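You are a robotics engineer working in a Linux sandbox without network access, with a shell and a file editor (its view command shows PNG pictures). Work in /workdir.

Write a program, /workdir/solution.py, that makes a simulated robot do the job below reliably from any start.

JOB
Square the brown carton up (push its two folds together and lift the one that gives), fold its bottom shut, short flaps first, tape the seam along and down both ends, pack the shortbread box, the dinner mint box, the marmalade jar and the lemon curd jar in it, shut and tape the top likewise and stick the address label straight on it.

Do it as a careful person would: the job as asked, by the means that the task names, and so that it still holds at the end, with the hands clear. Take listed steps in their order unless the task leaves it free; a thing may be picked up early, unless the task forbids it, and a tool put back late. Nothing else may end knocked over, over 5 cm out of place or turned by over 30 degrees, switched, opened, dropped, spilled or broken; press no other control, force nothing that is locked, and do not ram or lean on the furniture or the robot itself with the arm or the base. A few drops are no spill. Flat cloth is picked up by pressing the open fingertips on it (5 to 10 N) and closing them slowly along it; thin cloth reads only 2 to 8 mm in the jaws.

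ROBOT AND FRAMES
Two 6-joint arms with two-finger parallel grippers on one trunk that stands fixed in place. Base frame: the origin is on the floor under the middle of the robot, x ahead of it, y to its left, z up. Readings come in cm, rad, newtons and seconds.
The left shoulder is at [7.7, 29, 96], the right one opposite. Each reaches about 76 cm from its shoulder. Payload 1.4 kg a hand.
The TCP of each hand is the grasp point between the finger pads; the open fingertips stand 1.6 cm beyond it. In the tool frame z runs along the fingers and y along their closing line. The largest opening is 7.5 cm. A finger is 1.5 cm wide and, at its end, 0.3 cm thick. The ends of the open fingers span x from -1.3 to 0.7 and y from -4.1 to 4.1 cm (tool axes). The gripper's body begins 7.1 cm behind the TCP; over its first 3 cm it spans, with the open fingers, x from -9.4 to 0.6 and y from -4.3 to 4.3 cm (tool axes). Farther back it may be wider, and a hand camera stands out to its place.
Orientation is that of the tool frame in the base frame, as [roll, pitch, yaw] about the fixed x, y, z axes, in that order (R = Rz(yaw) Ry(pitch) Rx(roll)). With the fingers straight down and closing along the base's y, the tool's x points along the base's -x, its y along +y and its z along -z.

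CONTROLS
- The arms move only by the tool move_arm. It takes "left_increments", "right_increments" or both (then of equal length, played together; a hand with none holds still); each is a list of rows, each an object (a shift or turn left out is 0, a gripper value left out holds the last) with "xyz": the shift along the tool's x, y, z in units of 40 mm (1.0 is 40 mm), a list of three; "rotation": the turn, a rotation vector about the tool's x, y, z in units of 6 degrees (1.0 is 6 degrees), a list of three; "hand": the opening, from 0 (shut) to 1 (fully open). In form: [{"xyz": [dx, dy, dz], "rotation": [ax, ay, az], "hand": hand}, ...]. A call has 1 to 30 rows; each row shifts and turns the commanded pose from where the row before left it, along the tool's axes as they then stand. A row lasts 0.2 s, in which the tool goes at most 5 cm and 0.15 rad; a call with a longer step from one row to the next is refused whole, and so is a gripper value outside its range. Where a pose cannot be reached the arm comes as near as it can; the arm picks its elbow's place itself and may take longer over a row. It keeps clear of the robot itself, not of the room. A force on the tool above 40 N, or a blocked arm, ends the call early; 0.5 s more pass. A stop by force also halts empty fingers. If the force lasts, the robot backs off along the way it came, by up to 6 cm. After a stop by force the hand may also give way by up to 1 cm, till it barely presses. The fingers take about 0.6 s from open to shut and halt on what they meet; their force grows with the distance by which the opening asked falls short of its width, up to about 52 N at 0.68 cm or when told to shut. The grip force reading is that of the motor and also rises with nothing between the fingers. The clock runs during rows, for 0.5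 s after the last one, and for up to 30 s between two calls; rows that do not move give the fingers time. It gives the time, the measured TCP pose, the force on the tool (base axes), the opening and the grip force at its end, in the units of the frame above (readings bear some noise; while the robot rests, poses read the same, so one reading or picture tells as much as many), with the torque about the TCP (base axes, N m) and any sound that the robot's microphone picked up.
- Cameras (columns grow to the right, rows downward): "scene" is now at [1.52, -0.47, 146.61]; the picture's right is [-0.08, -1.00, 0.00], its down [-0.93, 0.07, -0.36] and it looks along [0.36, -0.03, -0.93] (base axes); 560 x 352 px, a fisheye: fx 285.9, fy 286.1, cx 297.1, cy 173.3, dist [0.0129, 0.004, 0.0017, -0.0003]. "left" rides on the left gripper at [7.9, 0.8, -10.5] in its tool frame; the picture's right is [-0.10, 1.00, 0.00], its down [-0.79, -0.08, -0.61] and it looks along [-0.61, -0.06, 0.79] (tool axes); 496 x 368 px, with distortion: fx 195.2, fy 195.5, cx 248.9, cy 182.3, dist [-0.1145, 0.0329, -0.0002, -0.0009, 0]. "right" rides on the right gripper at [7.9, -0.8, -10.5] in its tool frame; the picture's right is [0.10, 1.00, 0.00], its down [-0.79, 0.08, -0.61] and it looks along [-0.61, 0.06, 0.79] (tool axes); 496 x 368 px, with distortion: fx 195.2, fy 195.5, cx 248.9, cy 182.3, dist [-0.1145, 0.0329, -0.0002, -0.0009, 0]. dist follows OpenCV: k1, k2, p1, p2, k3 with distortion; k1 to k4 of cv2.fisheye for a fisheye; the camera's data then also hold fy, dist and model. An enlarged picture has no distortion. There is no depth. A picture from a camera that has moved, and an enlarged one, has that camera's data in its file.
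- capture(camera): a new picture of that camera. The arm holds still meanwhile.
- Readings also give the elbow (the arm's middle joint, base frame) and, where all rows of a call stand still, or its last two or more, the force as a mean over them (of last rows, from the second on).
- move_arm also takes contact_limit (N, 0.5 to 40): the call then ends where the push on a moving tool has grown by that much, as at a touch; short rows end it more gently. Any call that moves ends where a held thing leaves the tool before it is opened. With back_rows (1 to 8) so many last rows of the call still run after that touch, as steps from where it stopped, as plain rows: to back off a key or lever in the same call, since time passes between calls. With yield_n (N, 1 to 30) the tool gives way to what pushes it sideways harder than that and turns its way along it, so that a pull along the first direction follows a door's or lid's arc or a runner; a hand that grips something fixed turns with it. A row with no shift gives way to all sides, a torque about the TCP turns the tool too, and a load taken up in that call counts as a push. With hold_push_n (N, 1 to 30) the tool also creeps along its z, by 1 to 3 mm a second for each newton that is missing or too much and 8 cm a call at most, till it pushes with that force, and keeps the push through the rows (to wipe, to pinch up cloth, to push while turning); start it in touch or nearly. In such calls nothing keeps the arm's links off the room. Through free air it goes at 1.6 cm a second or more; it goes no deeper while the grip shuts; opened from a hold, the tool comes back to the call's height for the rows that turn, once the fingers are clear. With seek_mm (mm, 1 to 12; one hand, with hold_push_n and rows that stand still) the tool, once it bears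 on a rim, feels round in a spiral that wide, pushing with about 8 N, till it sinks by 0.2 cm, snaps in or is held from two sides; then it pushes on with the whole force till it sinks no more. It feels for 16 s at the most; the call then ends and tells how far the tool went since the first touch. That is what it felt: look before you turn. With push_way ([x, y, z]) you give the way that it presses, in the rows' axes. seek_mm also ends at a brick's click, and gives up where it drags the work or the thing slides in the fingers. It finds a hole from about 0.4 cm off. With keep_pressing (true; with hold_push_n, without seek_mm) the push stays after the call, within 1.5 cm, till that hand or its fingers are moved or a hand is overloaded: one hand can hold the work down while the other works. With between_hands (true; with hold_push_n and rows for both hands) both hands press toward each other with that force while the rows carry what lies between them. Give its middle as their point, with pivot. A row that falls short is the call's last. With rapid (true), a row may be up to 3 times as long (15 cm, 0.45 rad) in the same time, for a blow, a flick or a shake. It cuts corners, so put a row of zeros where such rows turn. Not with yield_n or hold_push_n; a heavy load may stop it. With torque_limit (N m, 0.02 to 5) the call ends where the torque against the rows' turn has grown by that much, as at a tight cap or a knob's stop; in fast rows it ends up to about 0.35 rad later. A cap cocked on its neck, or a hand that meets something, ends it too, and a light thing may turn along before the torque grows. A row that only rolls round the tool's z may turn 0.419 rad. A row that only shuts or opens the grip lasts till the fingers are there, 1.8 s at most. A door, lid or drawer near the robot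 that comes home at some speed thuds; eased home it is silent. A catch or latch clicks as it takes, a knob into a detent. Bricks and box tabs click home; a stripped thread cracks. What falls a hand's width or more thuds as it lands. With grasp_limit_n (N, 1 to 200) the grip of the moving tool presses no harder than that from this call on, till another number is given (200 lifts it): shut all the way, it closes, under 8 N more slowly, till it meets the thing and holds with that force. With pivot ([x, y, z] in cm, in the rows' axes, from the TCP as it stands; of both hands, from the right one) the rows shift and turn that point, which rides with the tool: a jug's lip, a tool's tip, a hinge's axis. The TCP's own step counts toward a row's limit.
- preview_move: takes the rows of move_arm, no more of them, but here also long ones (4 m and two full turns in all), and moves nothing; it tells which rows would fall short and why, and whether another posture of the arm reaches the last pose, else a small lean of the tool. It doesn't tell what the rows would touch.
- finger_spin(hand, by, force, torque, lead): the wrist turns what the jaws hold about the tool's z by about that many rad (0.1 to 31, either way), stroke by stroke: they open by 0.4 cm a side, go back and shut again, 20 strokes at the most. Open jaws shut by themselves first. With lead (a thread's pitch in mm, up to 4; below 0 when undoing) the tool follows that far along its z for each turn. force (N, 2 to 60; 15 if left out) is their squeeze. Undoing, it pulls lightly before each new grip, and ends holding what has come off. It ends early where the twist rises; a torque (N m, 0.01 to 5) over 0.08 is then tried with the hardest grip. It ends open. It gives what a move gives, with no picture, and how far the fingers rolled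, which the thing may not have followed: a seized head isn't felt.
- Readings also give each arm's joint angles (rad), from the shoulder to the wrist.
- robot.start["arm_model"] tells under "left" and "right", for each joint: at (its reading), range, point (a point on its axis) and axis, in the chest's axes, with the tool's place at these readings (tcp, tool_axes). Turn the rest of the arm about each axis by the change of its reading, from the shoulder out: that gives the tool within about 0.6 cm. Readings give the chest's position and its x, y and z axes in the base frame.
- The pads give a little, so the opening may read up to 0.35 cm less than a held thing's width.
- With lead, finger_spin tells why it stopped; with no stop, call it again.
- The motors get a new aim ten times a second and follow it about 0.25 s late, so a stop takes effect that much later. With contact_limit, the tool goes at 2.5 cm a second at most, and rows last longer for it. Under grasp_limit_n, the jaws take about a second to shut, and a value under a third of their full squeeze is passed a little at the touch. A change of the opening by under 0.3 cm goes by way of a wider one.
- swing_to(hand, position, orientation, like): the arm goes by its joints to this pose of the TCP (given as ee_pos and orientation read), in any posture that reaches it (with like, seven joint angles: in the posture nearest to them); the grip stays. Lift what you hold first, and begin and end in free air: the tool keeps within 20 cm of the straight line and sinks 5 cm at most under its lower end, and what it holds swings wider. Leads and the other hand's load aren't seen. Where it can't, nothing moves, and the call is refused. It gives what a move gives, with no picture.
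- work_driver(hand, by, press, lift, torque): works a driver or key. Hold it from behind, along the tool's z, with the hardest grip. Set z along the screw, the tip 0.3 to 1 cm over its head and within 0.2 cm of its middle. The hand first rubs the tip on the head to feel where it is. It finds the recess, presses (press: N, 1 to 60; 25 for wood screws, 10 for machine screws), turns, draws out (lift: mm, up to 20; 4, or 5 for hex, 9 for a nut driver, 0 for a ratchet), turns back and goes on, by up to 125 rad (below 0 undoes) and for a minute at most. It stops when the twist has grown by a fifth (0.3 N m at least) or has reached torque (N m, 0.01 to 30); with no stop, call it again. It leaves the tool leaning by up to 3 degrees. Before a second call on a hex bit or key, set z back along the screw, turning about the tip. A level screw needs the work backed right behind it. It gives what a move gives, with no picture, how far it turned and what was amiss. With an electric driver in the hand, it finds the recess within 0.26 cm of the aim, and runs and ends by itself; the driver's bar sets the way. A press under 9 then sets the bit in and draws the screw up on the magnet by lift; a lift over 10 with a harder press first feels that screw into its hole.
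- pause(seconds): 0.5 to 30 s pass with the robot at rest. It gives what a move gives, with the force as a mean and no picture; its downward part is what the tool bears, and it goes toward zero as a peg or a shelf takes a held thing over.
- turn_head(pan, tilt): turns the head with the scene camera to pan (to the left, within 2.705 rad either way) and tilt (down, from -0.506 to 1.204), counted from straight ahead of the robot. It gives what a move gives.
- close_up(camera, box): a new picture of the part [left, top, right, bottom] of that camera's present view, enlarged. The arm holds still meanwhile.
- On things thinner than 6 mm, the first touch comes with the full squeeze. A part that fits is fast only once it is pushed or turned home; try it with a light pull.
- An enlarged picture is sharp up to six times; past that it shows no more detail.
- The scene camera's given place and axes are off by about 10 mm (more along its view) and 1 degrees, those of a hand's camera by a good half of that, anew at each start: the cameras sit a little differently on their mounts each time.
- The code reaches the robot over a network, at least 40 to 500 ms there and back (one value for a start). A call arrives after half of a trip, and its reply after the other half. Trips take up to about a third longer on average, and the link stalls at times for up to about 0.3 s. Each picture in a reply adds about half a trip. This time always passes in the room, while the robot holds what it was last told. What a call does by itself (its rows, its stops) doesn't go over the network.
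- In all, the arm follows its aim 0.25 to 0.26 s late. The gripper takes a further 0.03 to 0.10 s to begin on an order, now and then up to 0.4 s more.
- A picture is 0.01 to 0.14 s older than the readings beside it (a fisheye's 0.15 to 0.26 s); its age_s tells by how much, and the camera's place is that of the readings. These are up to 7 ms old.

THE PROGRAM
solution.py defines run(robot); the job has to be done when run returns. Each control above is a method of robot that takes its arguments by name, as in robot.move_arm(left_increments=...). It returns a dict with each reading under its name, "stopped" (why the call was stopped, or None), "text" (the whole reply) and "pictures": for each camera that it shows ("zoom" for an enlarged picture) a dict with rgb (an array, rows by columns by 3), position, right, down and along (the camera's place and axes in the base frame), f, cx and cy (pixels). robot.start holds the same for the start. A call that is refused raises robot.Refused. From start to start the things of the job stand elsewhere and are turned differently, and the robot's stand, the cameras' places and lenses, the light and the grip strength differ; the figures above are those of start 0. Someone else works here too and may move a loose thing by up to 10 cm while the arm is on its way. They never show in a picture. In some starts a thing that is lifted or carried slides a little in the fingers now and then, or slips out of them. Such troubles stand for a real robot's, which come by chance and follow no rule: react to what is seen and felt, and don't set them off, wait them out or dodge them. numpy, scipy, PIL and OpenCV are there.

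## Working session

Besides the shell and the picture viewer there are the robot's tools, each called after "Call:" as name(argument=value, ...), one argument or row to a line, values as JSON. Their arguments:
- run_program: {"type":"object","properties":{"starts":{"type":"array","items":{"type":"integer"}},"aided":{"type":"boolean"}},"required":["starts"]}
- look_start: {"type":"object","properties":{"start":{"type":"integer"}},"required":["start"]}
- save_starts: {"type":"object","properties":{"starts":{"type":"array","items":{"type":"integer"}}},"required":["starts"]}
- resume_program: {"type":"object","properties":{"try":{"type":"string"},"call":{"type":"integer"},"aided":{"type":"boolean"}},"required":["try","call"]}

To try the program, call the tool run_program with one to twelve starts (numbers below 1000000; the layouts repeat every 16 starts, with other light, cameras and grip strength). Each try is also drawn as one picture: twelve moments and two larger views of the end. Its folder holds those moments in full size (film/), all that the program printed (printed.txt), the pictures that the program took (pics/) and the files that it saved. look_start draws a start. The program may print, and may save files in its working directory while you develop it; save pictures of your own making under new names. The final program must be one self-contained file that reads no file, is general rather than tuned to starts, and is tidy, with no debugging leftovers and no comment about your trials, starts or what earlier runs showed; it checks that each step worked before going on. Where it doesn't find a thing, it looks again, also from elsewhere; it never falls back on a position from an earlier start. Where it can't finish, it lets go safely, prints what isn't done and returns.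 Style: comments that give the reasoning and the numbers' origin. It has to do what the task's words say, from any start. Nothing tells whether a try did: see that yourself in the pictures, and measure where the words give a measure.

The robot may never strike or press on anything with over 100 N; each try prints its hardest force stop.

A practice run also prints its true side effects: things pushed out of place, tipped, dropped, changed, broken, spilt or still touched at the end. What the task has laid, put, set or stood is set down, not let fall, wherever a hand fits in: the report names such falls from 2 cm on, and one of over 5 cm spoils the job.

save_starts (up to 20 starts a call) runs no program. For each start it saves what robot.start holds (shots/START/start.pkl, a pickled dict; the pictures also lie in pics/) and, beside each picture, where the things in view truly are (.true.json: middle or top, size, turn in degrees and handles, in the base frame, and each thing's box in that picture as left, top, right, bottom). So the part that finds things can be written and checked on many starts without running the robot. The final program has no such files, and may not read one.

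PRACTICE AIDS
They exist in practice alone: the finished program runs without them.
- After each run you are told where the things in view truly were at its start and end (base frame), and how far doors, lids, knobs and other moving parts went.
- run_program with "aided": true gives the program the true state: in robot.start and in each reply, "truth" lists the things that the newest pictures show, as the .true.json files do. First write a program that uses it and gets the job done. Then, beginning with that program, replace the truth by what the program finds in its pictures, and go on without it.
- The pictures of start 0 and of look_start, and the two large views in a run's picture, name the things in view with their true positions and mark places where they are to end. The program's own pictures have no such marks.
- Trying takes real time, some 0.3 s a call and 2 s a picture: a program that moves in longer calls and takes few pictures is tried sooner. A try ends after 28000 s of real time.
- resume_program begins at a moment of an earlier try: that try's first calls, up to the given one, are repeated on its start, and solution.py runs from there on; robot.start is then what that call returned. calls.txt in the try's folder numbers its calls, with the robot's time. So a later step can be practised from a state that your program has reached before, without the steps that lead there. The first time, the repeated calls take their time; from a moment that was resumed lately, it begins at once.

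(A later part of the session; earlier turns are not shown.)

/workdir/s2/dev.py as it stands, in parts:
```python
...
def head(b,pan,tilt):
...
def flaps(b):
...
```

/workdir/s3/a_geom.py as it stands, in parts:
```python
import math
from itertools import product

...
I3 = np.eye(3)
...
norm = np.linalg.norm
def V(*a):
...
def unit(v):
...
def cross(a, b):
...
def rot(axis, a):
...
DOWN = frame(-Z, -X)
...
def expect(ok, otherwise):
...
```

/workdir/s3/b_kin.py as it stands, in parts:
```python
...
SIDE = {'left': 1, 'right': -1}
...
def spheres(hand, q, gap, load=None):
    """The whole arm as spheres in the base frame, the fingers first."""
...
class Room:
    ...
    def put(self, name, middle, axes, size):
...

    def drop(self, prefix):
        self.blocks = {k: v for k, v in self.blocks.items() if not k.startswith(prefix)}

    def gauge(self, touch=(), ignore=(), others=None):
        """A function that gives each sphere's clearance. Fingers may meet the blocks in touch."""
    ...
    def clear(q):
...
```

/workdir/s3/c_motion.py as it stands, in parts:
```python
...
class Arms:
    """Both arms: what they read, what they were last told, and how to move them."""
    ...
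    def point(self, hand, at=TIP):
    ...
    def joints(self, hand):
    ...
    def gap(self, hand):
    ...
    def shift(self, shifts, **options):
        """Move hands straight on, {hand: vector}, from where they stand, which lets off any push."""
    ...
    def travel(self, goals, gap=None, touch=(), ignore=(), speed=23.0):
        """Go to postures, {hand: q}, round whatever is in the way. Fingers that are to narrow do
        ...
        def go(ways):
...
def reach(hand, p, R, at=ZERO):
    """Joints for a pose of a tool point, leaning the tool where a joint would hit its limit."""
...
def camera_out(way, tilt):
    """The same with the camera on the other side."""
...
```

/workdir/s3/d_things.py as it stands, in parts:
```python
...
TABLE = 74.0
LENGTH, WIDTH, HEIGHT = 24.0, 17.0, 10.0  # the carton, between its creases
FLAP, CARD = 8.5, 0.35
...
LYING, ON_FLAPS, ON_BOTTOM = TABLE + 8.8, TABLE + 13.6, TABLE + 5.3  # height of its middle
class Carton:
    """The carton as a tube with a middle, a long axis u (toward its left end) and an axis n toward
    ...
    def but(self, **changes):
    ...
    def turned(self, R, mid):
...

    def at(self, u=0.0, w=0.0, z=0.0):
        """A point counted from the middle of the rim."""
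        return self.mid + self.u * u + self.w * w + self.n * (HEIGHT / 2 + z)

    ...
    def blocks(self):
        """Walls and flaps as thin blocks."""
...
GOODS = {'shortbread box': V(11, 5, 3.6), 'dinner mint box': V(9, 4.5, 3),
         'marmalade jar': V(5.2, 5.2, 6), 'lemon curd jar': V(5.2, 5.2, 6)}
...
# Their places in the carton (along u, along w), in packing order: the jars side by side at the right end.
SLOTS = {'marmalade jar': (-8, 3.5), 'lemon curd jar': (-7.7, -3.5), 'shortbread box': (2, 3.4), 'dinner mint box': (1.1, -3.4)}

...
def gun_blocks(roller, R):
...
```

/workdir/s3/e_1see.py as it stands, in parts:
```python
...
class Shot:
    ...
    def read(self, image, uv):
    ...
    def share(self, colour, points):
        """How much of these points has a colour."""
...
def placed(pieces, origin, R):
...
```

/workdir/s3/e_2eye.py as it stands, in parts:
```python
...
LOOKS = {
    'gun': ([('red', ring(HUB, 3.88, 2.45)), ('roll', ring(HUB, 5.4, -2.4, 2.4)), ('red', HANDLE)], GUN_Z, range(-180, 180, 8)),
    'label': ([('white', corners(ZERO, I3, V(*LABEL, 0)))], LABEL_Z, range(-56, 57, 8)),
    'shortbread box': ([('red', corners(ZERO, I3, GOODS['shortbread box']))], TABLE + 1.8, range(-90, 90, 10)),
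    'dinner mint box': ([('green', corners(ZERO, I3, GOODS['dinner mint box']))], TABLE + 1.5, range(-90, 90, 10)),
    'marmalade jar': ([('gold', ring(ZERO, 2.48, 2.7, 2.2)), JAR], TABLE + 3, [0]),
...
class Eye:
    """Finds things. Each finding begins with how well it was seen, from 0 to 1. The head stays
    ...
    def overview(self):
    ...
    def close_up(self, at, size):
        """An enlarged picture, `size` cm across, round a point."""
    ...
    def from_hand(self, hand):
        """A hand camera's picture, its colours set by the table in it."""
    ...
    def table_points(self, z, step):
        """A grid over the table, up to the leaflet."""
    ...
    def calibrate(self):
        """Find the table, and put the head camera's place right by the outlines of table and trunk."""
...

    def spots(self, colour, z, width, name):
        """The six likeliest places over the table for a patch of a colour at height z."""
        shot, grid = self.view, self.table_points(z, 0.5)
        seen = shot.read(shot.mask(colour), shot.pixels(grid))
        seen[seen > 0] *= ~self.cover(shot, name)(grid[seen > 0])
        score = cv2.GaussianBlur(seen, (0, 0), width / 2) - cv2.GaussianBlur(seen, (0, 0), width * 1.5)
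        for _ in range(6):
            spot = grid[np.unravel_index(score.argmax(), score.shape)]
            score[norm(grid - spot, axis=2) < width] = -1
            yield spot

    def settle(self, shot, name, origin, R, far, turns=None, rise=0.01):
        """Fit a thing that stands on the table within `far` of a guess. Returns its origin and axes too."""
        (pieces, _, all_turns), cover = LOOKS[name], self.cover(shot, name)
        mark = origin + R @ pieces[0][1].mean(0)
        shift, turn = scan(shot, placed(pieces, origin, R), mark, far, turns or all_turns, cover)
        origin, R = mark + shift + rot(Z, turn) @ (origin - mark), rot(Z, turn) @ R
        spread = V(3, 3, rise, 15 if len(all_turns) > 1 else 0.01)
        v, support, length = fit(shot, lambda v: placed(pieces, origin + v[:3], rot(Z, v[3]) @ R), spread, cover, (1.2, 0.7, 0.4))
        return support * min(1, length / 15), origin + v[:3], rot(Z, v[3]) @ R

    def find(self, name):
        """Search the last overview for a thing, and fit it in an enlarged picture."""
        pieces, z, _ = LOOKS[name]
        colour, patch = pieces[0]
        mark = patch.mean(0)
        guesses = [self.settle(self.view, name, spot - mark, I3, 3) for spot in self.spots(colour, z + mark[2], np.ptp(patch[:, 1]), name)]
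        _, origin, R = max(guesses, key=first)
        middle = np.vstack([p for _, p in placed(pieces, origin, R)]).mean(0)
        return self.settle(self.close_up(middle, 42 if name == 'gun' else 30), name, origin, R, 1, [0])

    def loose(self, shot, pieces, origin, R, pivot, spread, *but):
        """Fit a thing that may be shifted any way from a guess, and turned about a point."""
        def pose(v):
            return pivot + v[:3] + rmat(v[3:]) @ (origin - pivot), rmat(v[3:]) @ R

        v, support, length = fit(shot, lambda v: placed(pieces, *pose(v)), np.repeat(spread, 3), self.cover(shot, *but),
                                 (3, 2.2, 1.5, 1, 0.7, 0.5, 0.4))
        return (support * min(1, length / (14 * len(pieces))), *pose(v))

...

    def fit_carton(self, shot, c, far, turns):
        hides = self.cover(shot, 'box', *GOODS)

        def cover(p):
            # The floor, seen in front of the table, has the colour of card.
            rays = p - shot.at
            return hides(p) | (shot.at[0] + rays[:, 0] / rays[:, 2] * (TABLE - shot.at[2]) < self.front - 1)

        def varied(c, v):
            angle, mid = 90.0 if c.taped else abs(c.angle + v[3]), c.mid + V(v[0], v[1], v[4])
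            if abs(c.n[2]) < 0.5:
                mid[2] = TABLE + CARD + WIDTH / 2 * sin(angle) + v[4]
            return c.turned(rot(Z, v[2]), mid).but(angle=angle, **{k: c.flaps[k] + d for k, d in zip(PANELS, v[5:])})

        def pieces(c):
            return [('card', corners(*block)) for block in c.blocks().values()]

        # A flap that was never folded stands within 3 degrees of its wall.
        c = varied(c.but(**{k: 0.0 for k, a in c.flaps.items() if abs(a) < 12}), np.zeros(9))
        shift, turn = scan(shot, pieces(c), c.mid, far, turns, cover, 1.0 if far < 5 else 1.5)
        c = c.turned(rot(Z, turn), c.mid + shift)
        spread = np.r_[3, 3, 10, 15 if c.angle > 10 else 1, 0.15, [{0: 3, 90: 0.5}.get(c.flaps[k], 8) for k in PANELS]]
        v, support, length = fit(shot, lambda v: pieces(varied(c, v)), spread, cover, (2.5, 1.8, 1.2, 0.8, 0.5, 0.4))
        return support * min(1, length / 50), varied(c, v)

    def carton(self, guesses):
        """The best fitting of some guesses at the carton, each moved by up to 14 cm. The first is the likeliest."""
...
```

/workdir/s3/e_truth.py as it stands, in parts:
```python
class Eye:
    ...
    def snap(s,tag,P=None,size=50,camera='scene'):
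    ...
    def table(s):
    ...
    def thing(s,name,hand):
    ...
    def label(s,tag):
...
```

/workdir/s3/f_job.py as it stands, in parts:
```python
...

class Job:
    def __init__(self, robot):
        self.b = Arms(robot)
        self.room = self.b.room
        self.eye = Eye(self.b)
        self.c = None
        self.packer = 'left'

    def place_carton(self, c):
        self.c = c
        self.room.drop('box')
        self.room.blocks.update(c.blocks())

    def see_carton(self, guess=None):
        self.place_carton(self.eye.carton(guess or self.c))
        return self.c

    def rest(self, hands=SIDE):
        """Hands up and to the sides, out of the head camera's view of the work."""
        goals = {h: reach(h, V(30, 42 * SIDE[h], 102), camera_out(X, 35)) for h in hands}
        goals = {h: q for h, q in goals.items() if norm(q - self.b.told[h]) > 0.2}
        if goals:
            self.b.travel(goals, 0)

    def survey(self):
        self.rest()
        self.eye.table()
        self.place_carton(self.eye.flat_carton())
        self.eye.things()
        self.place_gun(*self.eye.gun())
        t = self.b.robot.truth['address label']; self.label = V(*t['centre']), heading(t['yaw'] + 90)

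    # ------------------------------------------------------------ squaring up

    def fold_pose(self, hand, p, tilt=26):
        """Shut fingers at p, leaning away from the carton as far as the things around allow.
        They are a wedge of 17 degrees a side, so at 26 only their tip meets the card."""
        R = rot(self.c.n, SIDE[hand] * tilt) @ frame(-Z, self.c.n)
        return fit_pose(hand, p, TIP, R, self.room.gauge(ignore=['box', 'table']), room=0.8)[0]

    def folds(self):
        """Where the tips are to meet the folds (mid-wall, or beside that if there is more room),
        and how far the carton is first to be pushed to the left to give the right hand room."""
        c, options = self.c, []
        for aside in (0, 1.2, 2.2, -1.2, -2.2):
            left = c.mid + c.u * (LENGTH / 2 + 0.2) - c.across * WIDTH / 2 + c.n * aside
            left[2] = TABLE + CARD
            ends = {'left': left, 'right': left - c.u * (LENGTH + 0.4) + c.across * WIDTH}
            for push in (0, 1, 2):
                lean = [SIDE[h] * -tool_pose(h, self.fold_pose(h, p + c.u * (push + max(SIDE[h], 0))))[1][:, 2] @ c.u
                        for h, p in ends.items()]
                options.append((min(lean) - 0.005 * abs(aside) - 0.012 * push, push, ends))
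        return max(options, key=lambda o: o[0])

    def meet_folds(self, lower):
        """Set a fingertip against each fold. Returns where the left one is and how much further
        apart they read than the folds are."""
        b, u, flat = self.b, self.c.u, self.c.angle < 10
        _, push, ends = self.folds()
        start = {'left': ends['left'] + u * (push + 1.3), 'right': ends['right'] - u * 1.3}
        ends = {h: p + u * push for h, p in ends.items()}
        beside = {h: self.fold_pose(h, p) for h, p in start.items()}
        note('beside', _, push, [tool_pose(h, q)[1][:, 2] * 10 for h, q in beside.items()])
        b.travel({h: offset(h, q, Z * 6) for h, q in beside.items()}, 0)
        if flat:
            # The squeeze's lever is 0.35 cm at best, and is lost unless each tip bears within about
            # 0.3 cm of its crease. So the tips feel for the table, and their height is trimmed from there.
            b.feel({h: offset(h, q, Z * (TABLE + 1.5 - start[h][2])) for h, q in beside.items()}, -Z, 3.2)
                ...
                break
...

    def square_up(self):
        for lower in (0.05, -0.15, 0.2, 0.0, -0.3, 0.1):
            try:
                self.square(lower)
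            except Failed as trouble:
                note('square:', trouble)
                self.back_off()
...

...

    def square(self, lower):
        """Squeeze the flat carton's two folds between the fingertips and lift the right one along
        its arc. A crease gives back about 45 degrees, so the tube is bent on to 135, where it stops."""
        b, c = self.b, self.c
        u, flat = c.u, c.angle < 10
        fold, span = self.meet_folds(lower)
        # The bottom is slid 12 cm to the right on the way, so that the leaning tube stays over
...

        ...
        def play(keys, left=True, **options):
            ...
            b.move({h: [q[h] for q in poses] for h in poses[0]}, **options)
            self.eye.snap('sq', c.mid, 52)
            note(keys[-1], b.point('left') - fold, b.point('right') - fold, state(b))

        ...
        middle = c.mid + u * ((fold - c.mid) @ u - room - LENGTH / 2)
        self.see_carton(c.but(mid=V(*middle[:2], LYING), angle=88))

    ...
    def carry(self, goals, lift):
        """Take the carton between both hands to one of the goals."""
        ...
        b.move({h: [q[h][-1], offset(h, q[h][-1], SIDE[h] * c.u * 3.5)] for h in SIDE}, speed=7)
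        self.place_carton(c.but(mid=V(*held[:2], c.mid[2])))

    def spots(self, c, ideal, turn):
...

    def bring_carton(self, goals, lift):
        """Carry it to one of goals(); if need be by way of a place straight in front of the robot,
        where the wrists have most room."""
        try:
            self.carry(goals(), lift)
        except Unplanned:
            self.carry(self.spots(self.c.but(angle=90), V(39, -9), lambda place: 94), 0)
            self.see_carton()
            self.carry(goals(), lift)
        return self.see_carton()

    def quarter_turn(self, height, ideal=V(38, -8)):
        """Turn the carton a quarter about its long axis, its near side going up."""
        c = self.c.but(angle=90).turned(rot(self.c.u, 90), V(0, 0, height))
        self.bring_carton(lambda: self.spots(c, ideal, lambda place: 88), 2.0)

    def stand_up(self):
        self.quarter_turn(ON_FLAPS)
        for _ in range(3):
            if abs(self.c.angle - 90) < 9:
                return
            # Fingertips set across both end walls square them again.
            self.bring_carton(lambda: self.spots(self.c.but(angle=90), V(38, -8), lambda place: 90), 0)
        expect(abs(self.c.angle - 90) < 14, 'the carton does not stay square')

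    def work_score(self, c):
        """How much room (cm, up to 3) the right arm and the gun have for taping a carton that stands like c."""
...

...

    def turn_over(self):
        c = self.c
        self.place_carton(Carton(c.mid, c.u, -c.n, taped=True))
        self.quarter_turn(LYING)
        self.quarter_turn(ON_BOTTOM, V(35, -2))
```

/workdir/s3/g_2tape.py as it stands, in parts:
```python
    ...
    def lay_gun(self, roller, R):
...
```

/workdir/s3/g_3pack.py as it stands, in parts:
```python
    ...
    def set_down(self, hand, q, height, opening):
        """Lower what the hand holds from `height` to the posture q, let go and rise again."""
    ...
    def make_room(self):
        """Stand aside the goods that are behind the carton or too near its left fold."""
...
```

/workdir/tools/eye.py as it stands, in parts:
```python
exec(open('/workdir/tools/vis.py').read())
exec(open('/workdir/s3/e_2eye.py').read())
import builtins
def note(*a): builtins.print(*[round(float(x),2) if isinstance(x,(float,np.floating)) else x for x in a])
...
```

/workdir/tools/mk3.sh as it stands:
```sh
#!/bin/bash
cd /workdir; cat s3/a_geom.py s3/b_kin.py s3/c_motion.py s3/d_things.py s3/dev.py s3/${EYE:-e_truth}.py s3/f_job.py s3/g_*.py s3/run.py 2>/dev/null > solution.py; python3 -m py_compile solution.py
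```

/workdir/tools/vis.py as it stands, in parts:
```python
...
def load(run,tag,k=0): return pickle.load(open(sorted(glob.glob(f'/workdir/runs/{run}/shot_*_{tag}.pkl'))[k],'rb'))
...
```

```bash
cd /workdir; cp -r s3 s3_bak_0510; python3 - <<'E'
import re
def sub(f,a,b,n=1):
    s=open(f).read(); assert a in s,(f,a); open(f,'w').write(s.replace(a,b) if n==0 else s.replace(a,b,n))
def cut(f,a,b,new):
    s=open(f).read(); i=s.index(a); j=s.index(b,i) if b else len(s); open(f,'w').write(s[:i]+new+s[j:])
f='s3/e_2eye.py'
cut(f,'    def spots(self','        seen = shot.read','''    def spots(self, shot, colour, z, width, name):
        """The six likeliest places over the table for a patch of a colour at height z."""
        grid = self.table_points(z, 0.5)
''')
cut(f,'    def find(self','    def loose(','''    def find(self, name, shot):
        """Search a picture of the table for a thing."""
        pieces, z, _ = LOOKS[name]
        colour, patch = pieces[0]
        mark = patch.mean(0)
        return max((self.settle(shot, name, spot - mark, I3, 3)
                    for spot in self.spots(shot, colour, z + mark[2], np.ptp(patch[:, 1]), name)), key=first)

    def confirm(self, name, origin, R):
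        """Fit a thing in an enlarged picture of where it is thought to be."""
        middle = np.vstack([p for _, p in placed(LOOKS[name][0], origin, R)]).mean(0)
        return self.settle(self.close_up(middle, 42 if name == 'gun' else 30), name, origin, R, 2, [-8, 0, 8])

    def below(self, name, origin, R, hand):
        """The same from a hand that hovers over it."""
        return self.settle(self.from_hand(hand), name, origin, R, 2.5, [-10, 0, 10], 1.0)

''')
sub(f,"far, turns or all_turns, cover)","far,\n                           turns if turns and len(all_turns) > 1 else all_turns, cover)")
sub(f,'''    def fit_carton(self''','''    def label(self, origin, R, hand=None):
        """The label near a guess, from a hand or from the head."""
        shot = self.from_hand(hand) if hand else self.close_up(origin, 32)
        return self.loose(shot, LOOKS['label'][0], origin, R, origin, (1.2, 0.15), 'label', 'box')

    def tape(self, c):
        """The share of the seam, and of the top of the left end, that has the tape's colour."""
        shot = self.close_up(c.at(), 44)
        return [shot.share('roll', np.array([c.at(u, w, z) for u, z in run for w in (-1, 1)]))
                for run in ([(u, 0.7) for u in range(-11, 12)], [(LENGTH / 2 + CARD, -z) for z in (0.5, 1, 1.5, 2)])]

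    def flat_carton(self):
        """It lies with its creases roughly along x, so a search from there finds it."""
        return self.carton([Carton(next(self.spots(self.overview(), 'card', TABLE + 1, 27, 'box')), Y, -X, 2.0)])

    def fit_carton(self''')
f='s3/f_job.py'
cut(f,'class Job:','    # ------------------------------------------------------------ squaring up','''class Job:
    def __init__(self, robot):
        self.b = Arms(robot)
        self.room = self.b.room
        self.eye = Eye(self.b)
        self.c = None     # the carton
        self.poses = {}   # origin and axes of each loose thing, where it was last seen or put down
        self.holds = {}   # for each hand that carries something: its name, origin and axes in the tool's axes
        self.packer = 'left'

    # ------------------------------------------------------------ looking, and trying again

    def place_carton(self, c):
        self.c = c
        self.room.drop('box')
        self.room.blocks.update(c.blocks())

    def place(self, name, origin, R):
        self.poses[name] = origin, R
        if name == 'gun':
            self.room.blocks.update(gun_blocks(origin, R))
        elif name == 'label':
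            self.room.put('label feeder', V(*origin[:2], TABLE + 3.7) + R @ V(1.4, 0, 0), R, (14.2, 12, 7.6))
        else:
            self.room.put(name, origin, R, GOODS[name])

    def see_carton(self, *others, still=False):
        """Look at the carton. `others` are what it may be like if the last step went wrong. If it is
        poorly seen the hands get out of the way, unless they have to stay still."""
        c = self.c
        guesses = [c, *others]
        if not c.taped and c.angle > 45 and c.flaps['far'] < 20:
            guesses += [c.but(angle=a) for a in (65, 115) if abs(a - c.angle) > 10]
        found = self.eye.carton(guesses)
        if found[0] < 0.65 and not still:
            self.rest()
            found = max(found, self.eye.carton(guesses), key=first)
        told_carton(self, found)
        if found[0] > 0.5:
            self.place_carton(found[1])
        expect(found[0] > 0.5 or still, 'the carton was not found')
        return self.c

    def see(self, name):
        """Look for a loose thing: where it was, then all over the table, then from each hand."""
        eye = self.eye
        found = eye.confirm(name, *(self.poses.get(name) or eye.find(name, eye.view)[1:]))
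        if found[0] < 0.65:
            self.rest()
            found = max(found, eye.confirm(name, *eye.find(name, eye.overview())[1:]), key=first)
        for hand in SIDE:
            if found[0] < 0.5:
                self.b.travel({hand: reach(hand, V(34, 24 * SIDE[hand], 108), DOWN)})
                found = max(found, eye.find(name, eye.from_hand(hand)), key=first)
                self.rest()
        told_thing(self, name, found)
        expect(found[0] >= 0.5, f'the {name} was not found')
        self.place(name, *found[1:])

    def rest(self, hands=SIDE):
        """Hands up and to the sides, out of the head camera's view of the work."""
        goals = {h: reach(h, V(30, 42 * SIDE[h], 102), camera_out(X, 35)) for h in hands if h not in self.holds}
        goals = {h: q for h, q in goals.items() if norm(q - self.b.told[h]) > 0.2}
        if goals:
            self.b.travel(goals, 0)

    def back_off(self):
        """Draw the hands that are down at the work back along their fingers and up."""
        b = self.b
        for hand in sorted(SIDE, key=lambda h: -b.point(h)[2]):
            if b.gauge(hand)(spheres(hand, b.joints(hand), b.gap(hand), b.load[hand])).min() < 4:
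                for way in (unit(Z - b.pose(hand)[1][:, 2]), Z, -b.pose(hand)[1][:, 2]):
                    with suppress(Failed):
                        b.shift({hand: way * 7}, speed=10)
                        break

    def let_go(self):
        """After a mishap: put back what the hands still carry, and get them clear."""
        self.back_off()
        for hand, (name, *_) in list(self.holds.items()):
            if self.b.gap(hand) < 1:
                self.release(hand)
            elif name == 'gun':
                self.lay_gun(*self.poses[name])
            else:
                self.set_down(hand, *self.poses[name])
        self.rest()

    def attempt(self, step, *args, tries=3):
        """Do a step. If it fails, let go, look at everything afresh and have another go."""
        for _ in range(tries - 1):
            try:
                return step(*args)
            except Failed as trouble:
                print(f'Trying again: {trouble}')
                note('AGAIN', step.__name__, trouble)
                self.let_go()
                self.see_carton()
                for name in [n for n in self.poses if self.room.has(n)]:
                    with suppress(Failed):
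                        self.see(name)
        return step(*args)

    def survey(self):
        self.rest()
        self.eye.calibrate()
        support, c = self.eye.flat_carton()
        self.place_carton(c)
        if support < 0.65:
            self.see_carton()
        told_carton(self, (support, c))
        for name in LOOKS:
            self.see(name)

''')
cut(f,'    def square_up(self)','    def square(self','''    def square_up(self):
        """Each try sets the right tip at a slightly different height, within the readings' error."""
        heights = iter((0.05, -0.15, 0.2, 0.0, -0.3, 0.1))
        self.attempt(lambda: self.square(next(heights)), tries=6)

''')
sub(f,"        b, c = self.b, self.c\n        u, flat = c.u, c.angle < 10\n        fold, span","        self.make_room()\n        b, c = self.b, self.c\n        u, flat = c.u, c.angle < 10\n        if abs(c.angle - 90) < 20:\n            return\n        fold, span")
sub(f,"            self.eye.snap('sq', c.mid, 52)\n","")
sub(f,"        self.see_carton(c.but(mid=V(*middle[:2], LYING), angle=88))","""        self.place_carton(c.but(mid=V(*middle[:2], LYING), angle=88))
        self.see_carton(self.c.but(angle=30), self.c.but(angle=2))
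        expect(abs(self.c.angle - 90) < 20, 'the carton did not stay open')""")
cut(f,'    def bring_carton(self','    def work_score(','''    def bring_carton(self, goals, lift):
        """Carry it to one of goals(); if need be by way of a place straight in front of the robot,
        where the wrists have most room."""
        try:
            self.carry(goals(), lift)
        except Unplanned:
            self.carry(self.spots(self.c.but(angle=90), V(39, -9), lambda place: 94), 0)
            self.carry(goals(), lift)

    def stand_up(self, ideal=V(38, -8)):
        """Turn the carton by quarters about its long axis, till the flaps that are to be folded are on top."""
        for _ in range(6):
            c = self.c.but(angle=90)
            if c.n[2] < 0.7:
                c = c.rolled(90 if c.n @ cross(Z, c.u) > -0.7 else -90)
                self.bring_carton(lambda: self.spots(c, ideal if c.n[2] > 0.7 else V(38, -8), lambda place: 88), 2.0)
            elif abs(self.c.angle - 90) > 9:
                # Fingertips set across both end walls square them again.
                self.bring_carton(lambda: self.spots(c, ideal, lambda place: 90), 0)
            else:
                return
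        expect(self.c.n[2] > 0.7 and abs(self.c.angle - 90) < 14, 'the carton would not stand up square')

''')
sub(f,"        self.place_carton(c.but(mid=V(*held[:2], c.mid[2])))\n","""        before = self.c
        self.place_carton(c.but(mid=V(*held[:2], c.mid[2])))
        self.see_carton(before, *([self.c.rolled(-90), self.c.rolled(90)] if lift else []))
""")
cut(f,'    def turn_over(self',None,'''    def turn_over(self):
        c = self.c
        self.place_carton(Carton(c.mid, c.u, -c.n, taped=True))
        self.attempt(self.stand_up, V(35, -2))
''')
sub('s3/d_things.py','''    def at(self''','''    def rolled(self, a):
        """Turned by quarters about its long axis, and back on the table."""
        c = self.turned(rot(self.u, a), self.mid)
        return c.but(mid=V(*c.mid[:2], LYING if abs(c.n[2]) < 0.5 else ON_BOTTOM if c.taped and c.n[2] > 0 else ON_FLAPS))

    def at(self''')
sub('s3/d_things.py',"""SLOTS = {'marmalade jar': (-8, 3.5), 'lemon curd jar': (-7.7, -3.5), 'shortbread box': (2, 3.4), 'dinner mint box': (1.1, -3.4)}""",
"""SLOTS = {'shortbread box': (2.3, 3.4), 'dinner mint box': (1.5, -3.4), 'marmalade jar': (-8, 3.5), 'lemon curd jar': (-7.7, -3.5)}""")
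sub('s3/b_kin.py','''    def drop(self''','''    def has(self, prefix):
        return any(k.startswith(prefix) for k in self.blocks)

    def drop(self''')
sub('s3/a_geom.py','from itertools','from contextlib import suppress\nfrom itertools')
E
python3 - <<'E'
import pickle,glob
for f in sorted(glob.glob('/workdir/runs/05[3-9]*/shot_*_label*.pkl'))[:12]: print(f)
E
cat tools/eye.py | head -60; cat tools/dryall.sh
```

```text
exec(open('/workdir/tools/vis.py').read())
exec(open('/workdir/s3/e_2eye.py').read())
import builtins
def note(*a): builtins.print(*[round(float(x),2) if isinstance(x,(float,np.floating)) else x for x in a])
class Play:
    def __init__(s,rd): s.start={k:(np.array(v) if isinstance(v,list) else v) for k,v in rd.items()}; s.pic=None
    def capture(s,camera): return {'pictures':{camera:s.pic}}
    def close_up(s,**k): return {'pictures':{'zoom':s.zoom}}
    def turn_head(s,**k): pass
keep=lambda *a:None
def eye_for(run):
    p,T,rd,bl=load(run,'all'); r=Play(rd); r.start=pickle.load(open('/workdir/shots/%d/start.pkl'%(int(run.split('start')[1])%16),'rb')); r.pic=p; b=Arms(r); e=Eye(b); b.last=Play(rd).start; e.calibrate(); return e,T
def use(e,rec):
    p,T,rd,bl=rec; e.b.last=Play(rd).start; e.b.robot.zoom=p; e.b.robot.pic=p; return T
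def flat_truth(T):
    w=T['brown carton inside']; n=-heading(w['yaw']+90); u=cross(n,Z); return Carton(V(*w['top'][:2],TABLE+.68)-4.5*n-8.5*u,u,n,2.)
def from_blocks(bl):
    L,R,F,N=(bl['box wall '+k] for k in PANELS); n=L[1][:,0]; taped='box floor' in bl
    mid=(L[0]+R[0])/2+n*(0 if taped else FLAP/2); w=-F[1][:,2]; u=cross(n,w); ac=cross(-L[1][:,2],n); a=math.degrees(math.atan2(ac@w,-ac@u)); c=Carton(mid,u,n,a,None,taped)
    for k in PANELS: al=bl['box flap '+k][1][:,0]; c.flaps[k]=math.degrees(math.atan2(-al@c.out(k),al@n))
    return c
def carton_truth(T,g):
    nm={'left':'brown carton left wall','right':'brown carton right wall','A':'brown carton','B':'brown carton back wall'}
    P={k:V(*T[n]['centre']) for k,n in nm.items() if n in T}
    a=T.get(nm['left'],T.get(nm['right'],{})).get('now',180-T.get(nm['B'],{}).get('now',90))
    def make(v): return g.turned(rot(Z,v[2]),g.mid+V(v[0],v[1],v[3])).but(angle=a if not g.taped else 90.)
    def f(v):
        c=make(v); W=[c.wall(k)[0]+c.out(k)*.17 for k in PANELS]
        return np.concatenate([min((w-p for w in (W[:2] if k in SIDE else W[2:])),key=norm) for k,p in P.items()]+[v*.003])
    r=least_squares(f,np.zeros(4)); c=make(r.x); end='top' if g.taped else 'bottom'; c.flaps=dict(c.flaps)
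    for k in PANELS:
        h=c.flap(k,0)[0]; cand=[t for n,t in T.items() if end+' flap' in n and norm(V(*t['pivot'])-h)<3]
        if cand: c.flaps[k]=cand[0]['now']
    return c,len(P),np.abs(r.fun).max()
EYES={}
def eye_of(s):
    global note
    if s not in EYES:
        n=note; note=lambda *a:None; EYES[s]=eye_for(sorted(glob.glob(f'/workdir/runs/*_start{s}/shot_003_all.pkl'))[-1].split('/')[-2])[0]; note=n
    return EYES[s]
def records(tag,pat='0[45]*'):
    for f in sorted(glob.glob(f'/workdir/runs/{pat}/shot_*_{tag}.pkl')):
        rec=pickle.load(open(f,'rb')); s=int(f.split('_start')[1].split('/')[0].split('_')[0]); e=eye_of(s); use(e,rec); e.room.blocks=dict(rec[3]); yield f.split('runs/')[1].replace('/shot','').replace('_'+tag+'.pkl',''),e,Shot(rec[0],e.fix).balance(e.view.grey),rec[1]
def cpieces(c): return [('card',corners(*b)) for b in c.blocks().values()]
def gun_truth(T,R0):
    t=T.get('red tape gun')
    if t is None or 'handles' not in t: return None
    c=V(*t['centre']); hd=V(*t['handles'][0])-c
    def f(v):
        R=rmat(v)@R0; e=heading(t['yaw']); hz=np.abs(R[2])@V(30.7,12.5,5.8)
        return np.r_[(R@V(-9.34,-1.7,0)-hd)/.05,(np.degrees(np.arccos(np.clip(R[2,2],-1,1)))-t['tilt'])/.3,cross(e,R[:,0])[2]/(.005*np.hypot(*R[:2,0])+1e-3),(hz-np.diff(t['foot_top_z']))/.1,v*.1]
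    r=least_squares(f,np.zeros(3)); R=rmat(r.x)@R0
    return c-R@GUN_MIDDLE,R,np.abs(r.fun).max()
def held_prior(e):
    p,tool=e.b.pose('right'); R=tool@(rot(Y,-12)@rot(Z,180)@DOWN).T; return p-R@GUN_GRIP,R
def joint(items,model,spread,reaches=(1.2,.8,.5,.4,.3)):
    """items: (shot,cover,arg); shared v"""
    v=np.zeros(len(spread))
    for reach in reaches:
        D=[];J=[]
#!/bin/bash
# dryall.sh layouts... : compact dry-run summary
cd /workdir
one(){ n=$1; mkdir -p tmp/d$n; r=$(DRYDIR=/workdir/tmp/d$n timeout 400 python3 tools/dry3.py $n 2>&1 | tail -1); 
(echo "#$n $r"; grep -a "${G:-carry\|far side\|stand \|^work\|packer\|^pack\|place}" tmp/d$n/log.txt | sed 's/np.float64//g;s/  */ /g;s/\[ /[/g;s/\. / /g;s/\.\]/]/g' | cut -c1-${W:-150}) > tmp/d$n/sum.txt; }
export -f one; printf "%s\n" "$@" | xargs -P2 -I{} bash -c 'one {}'; for n in "$@"; do cat tmp/d$n/sum.txt; done
```

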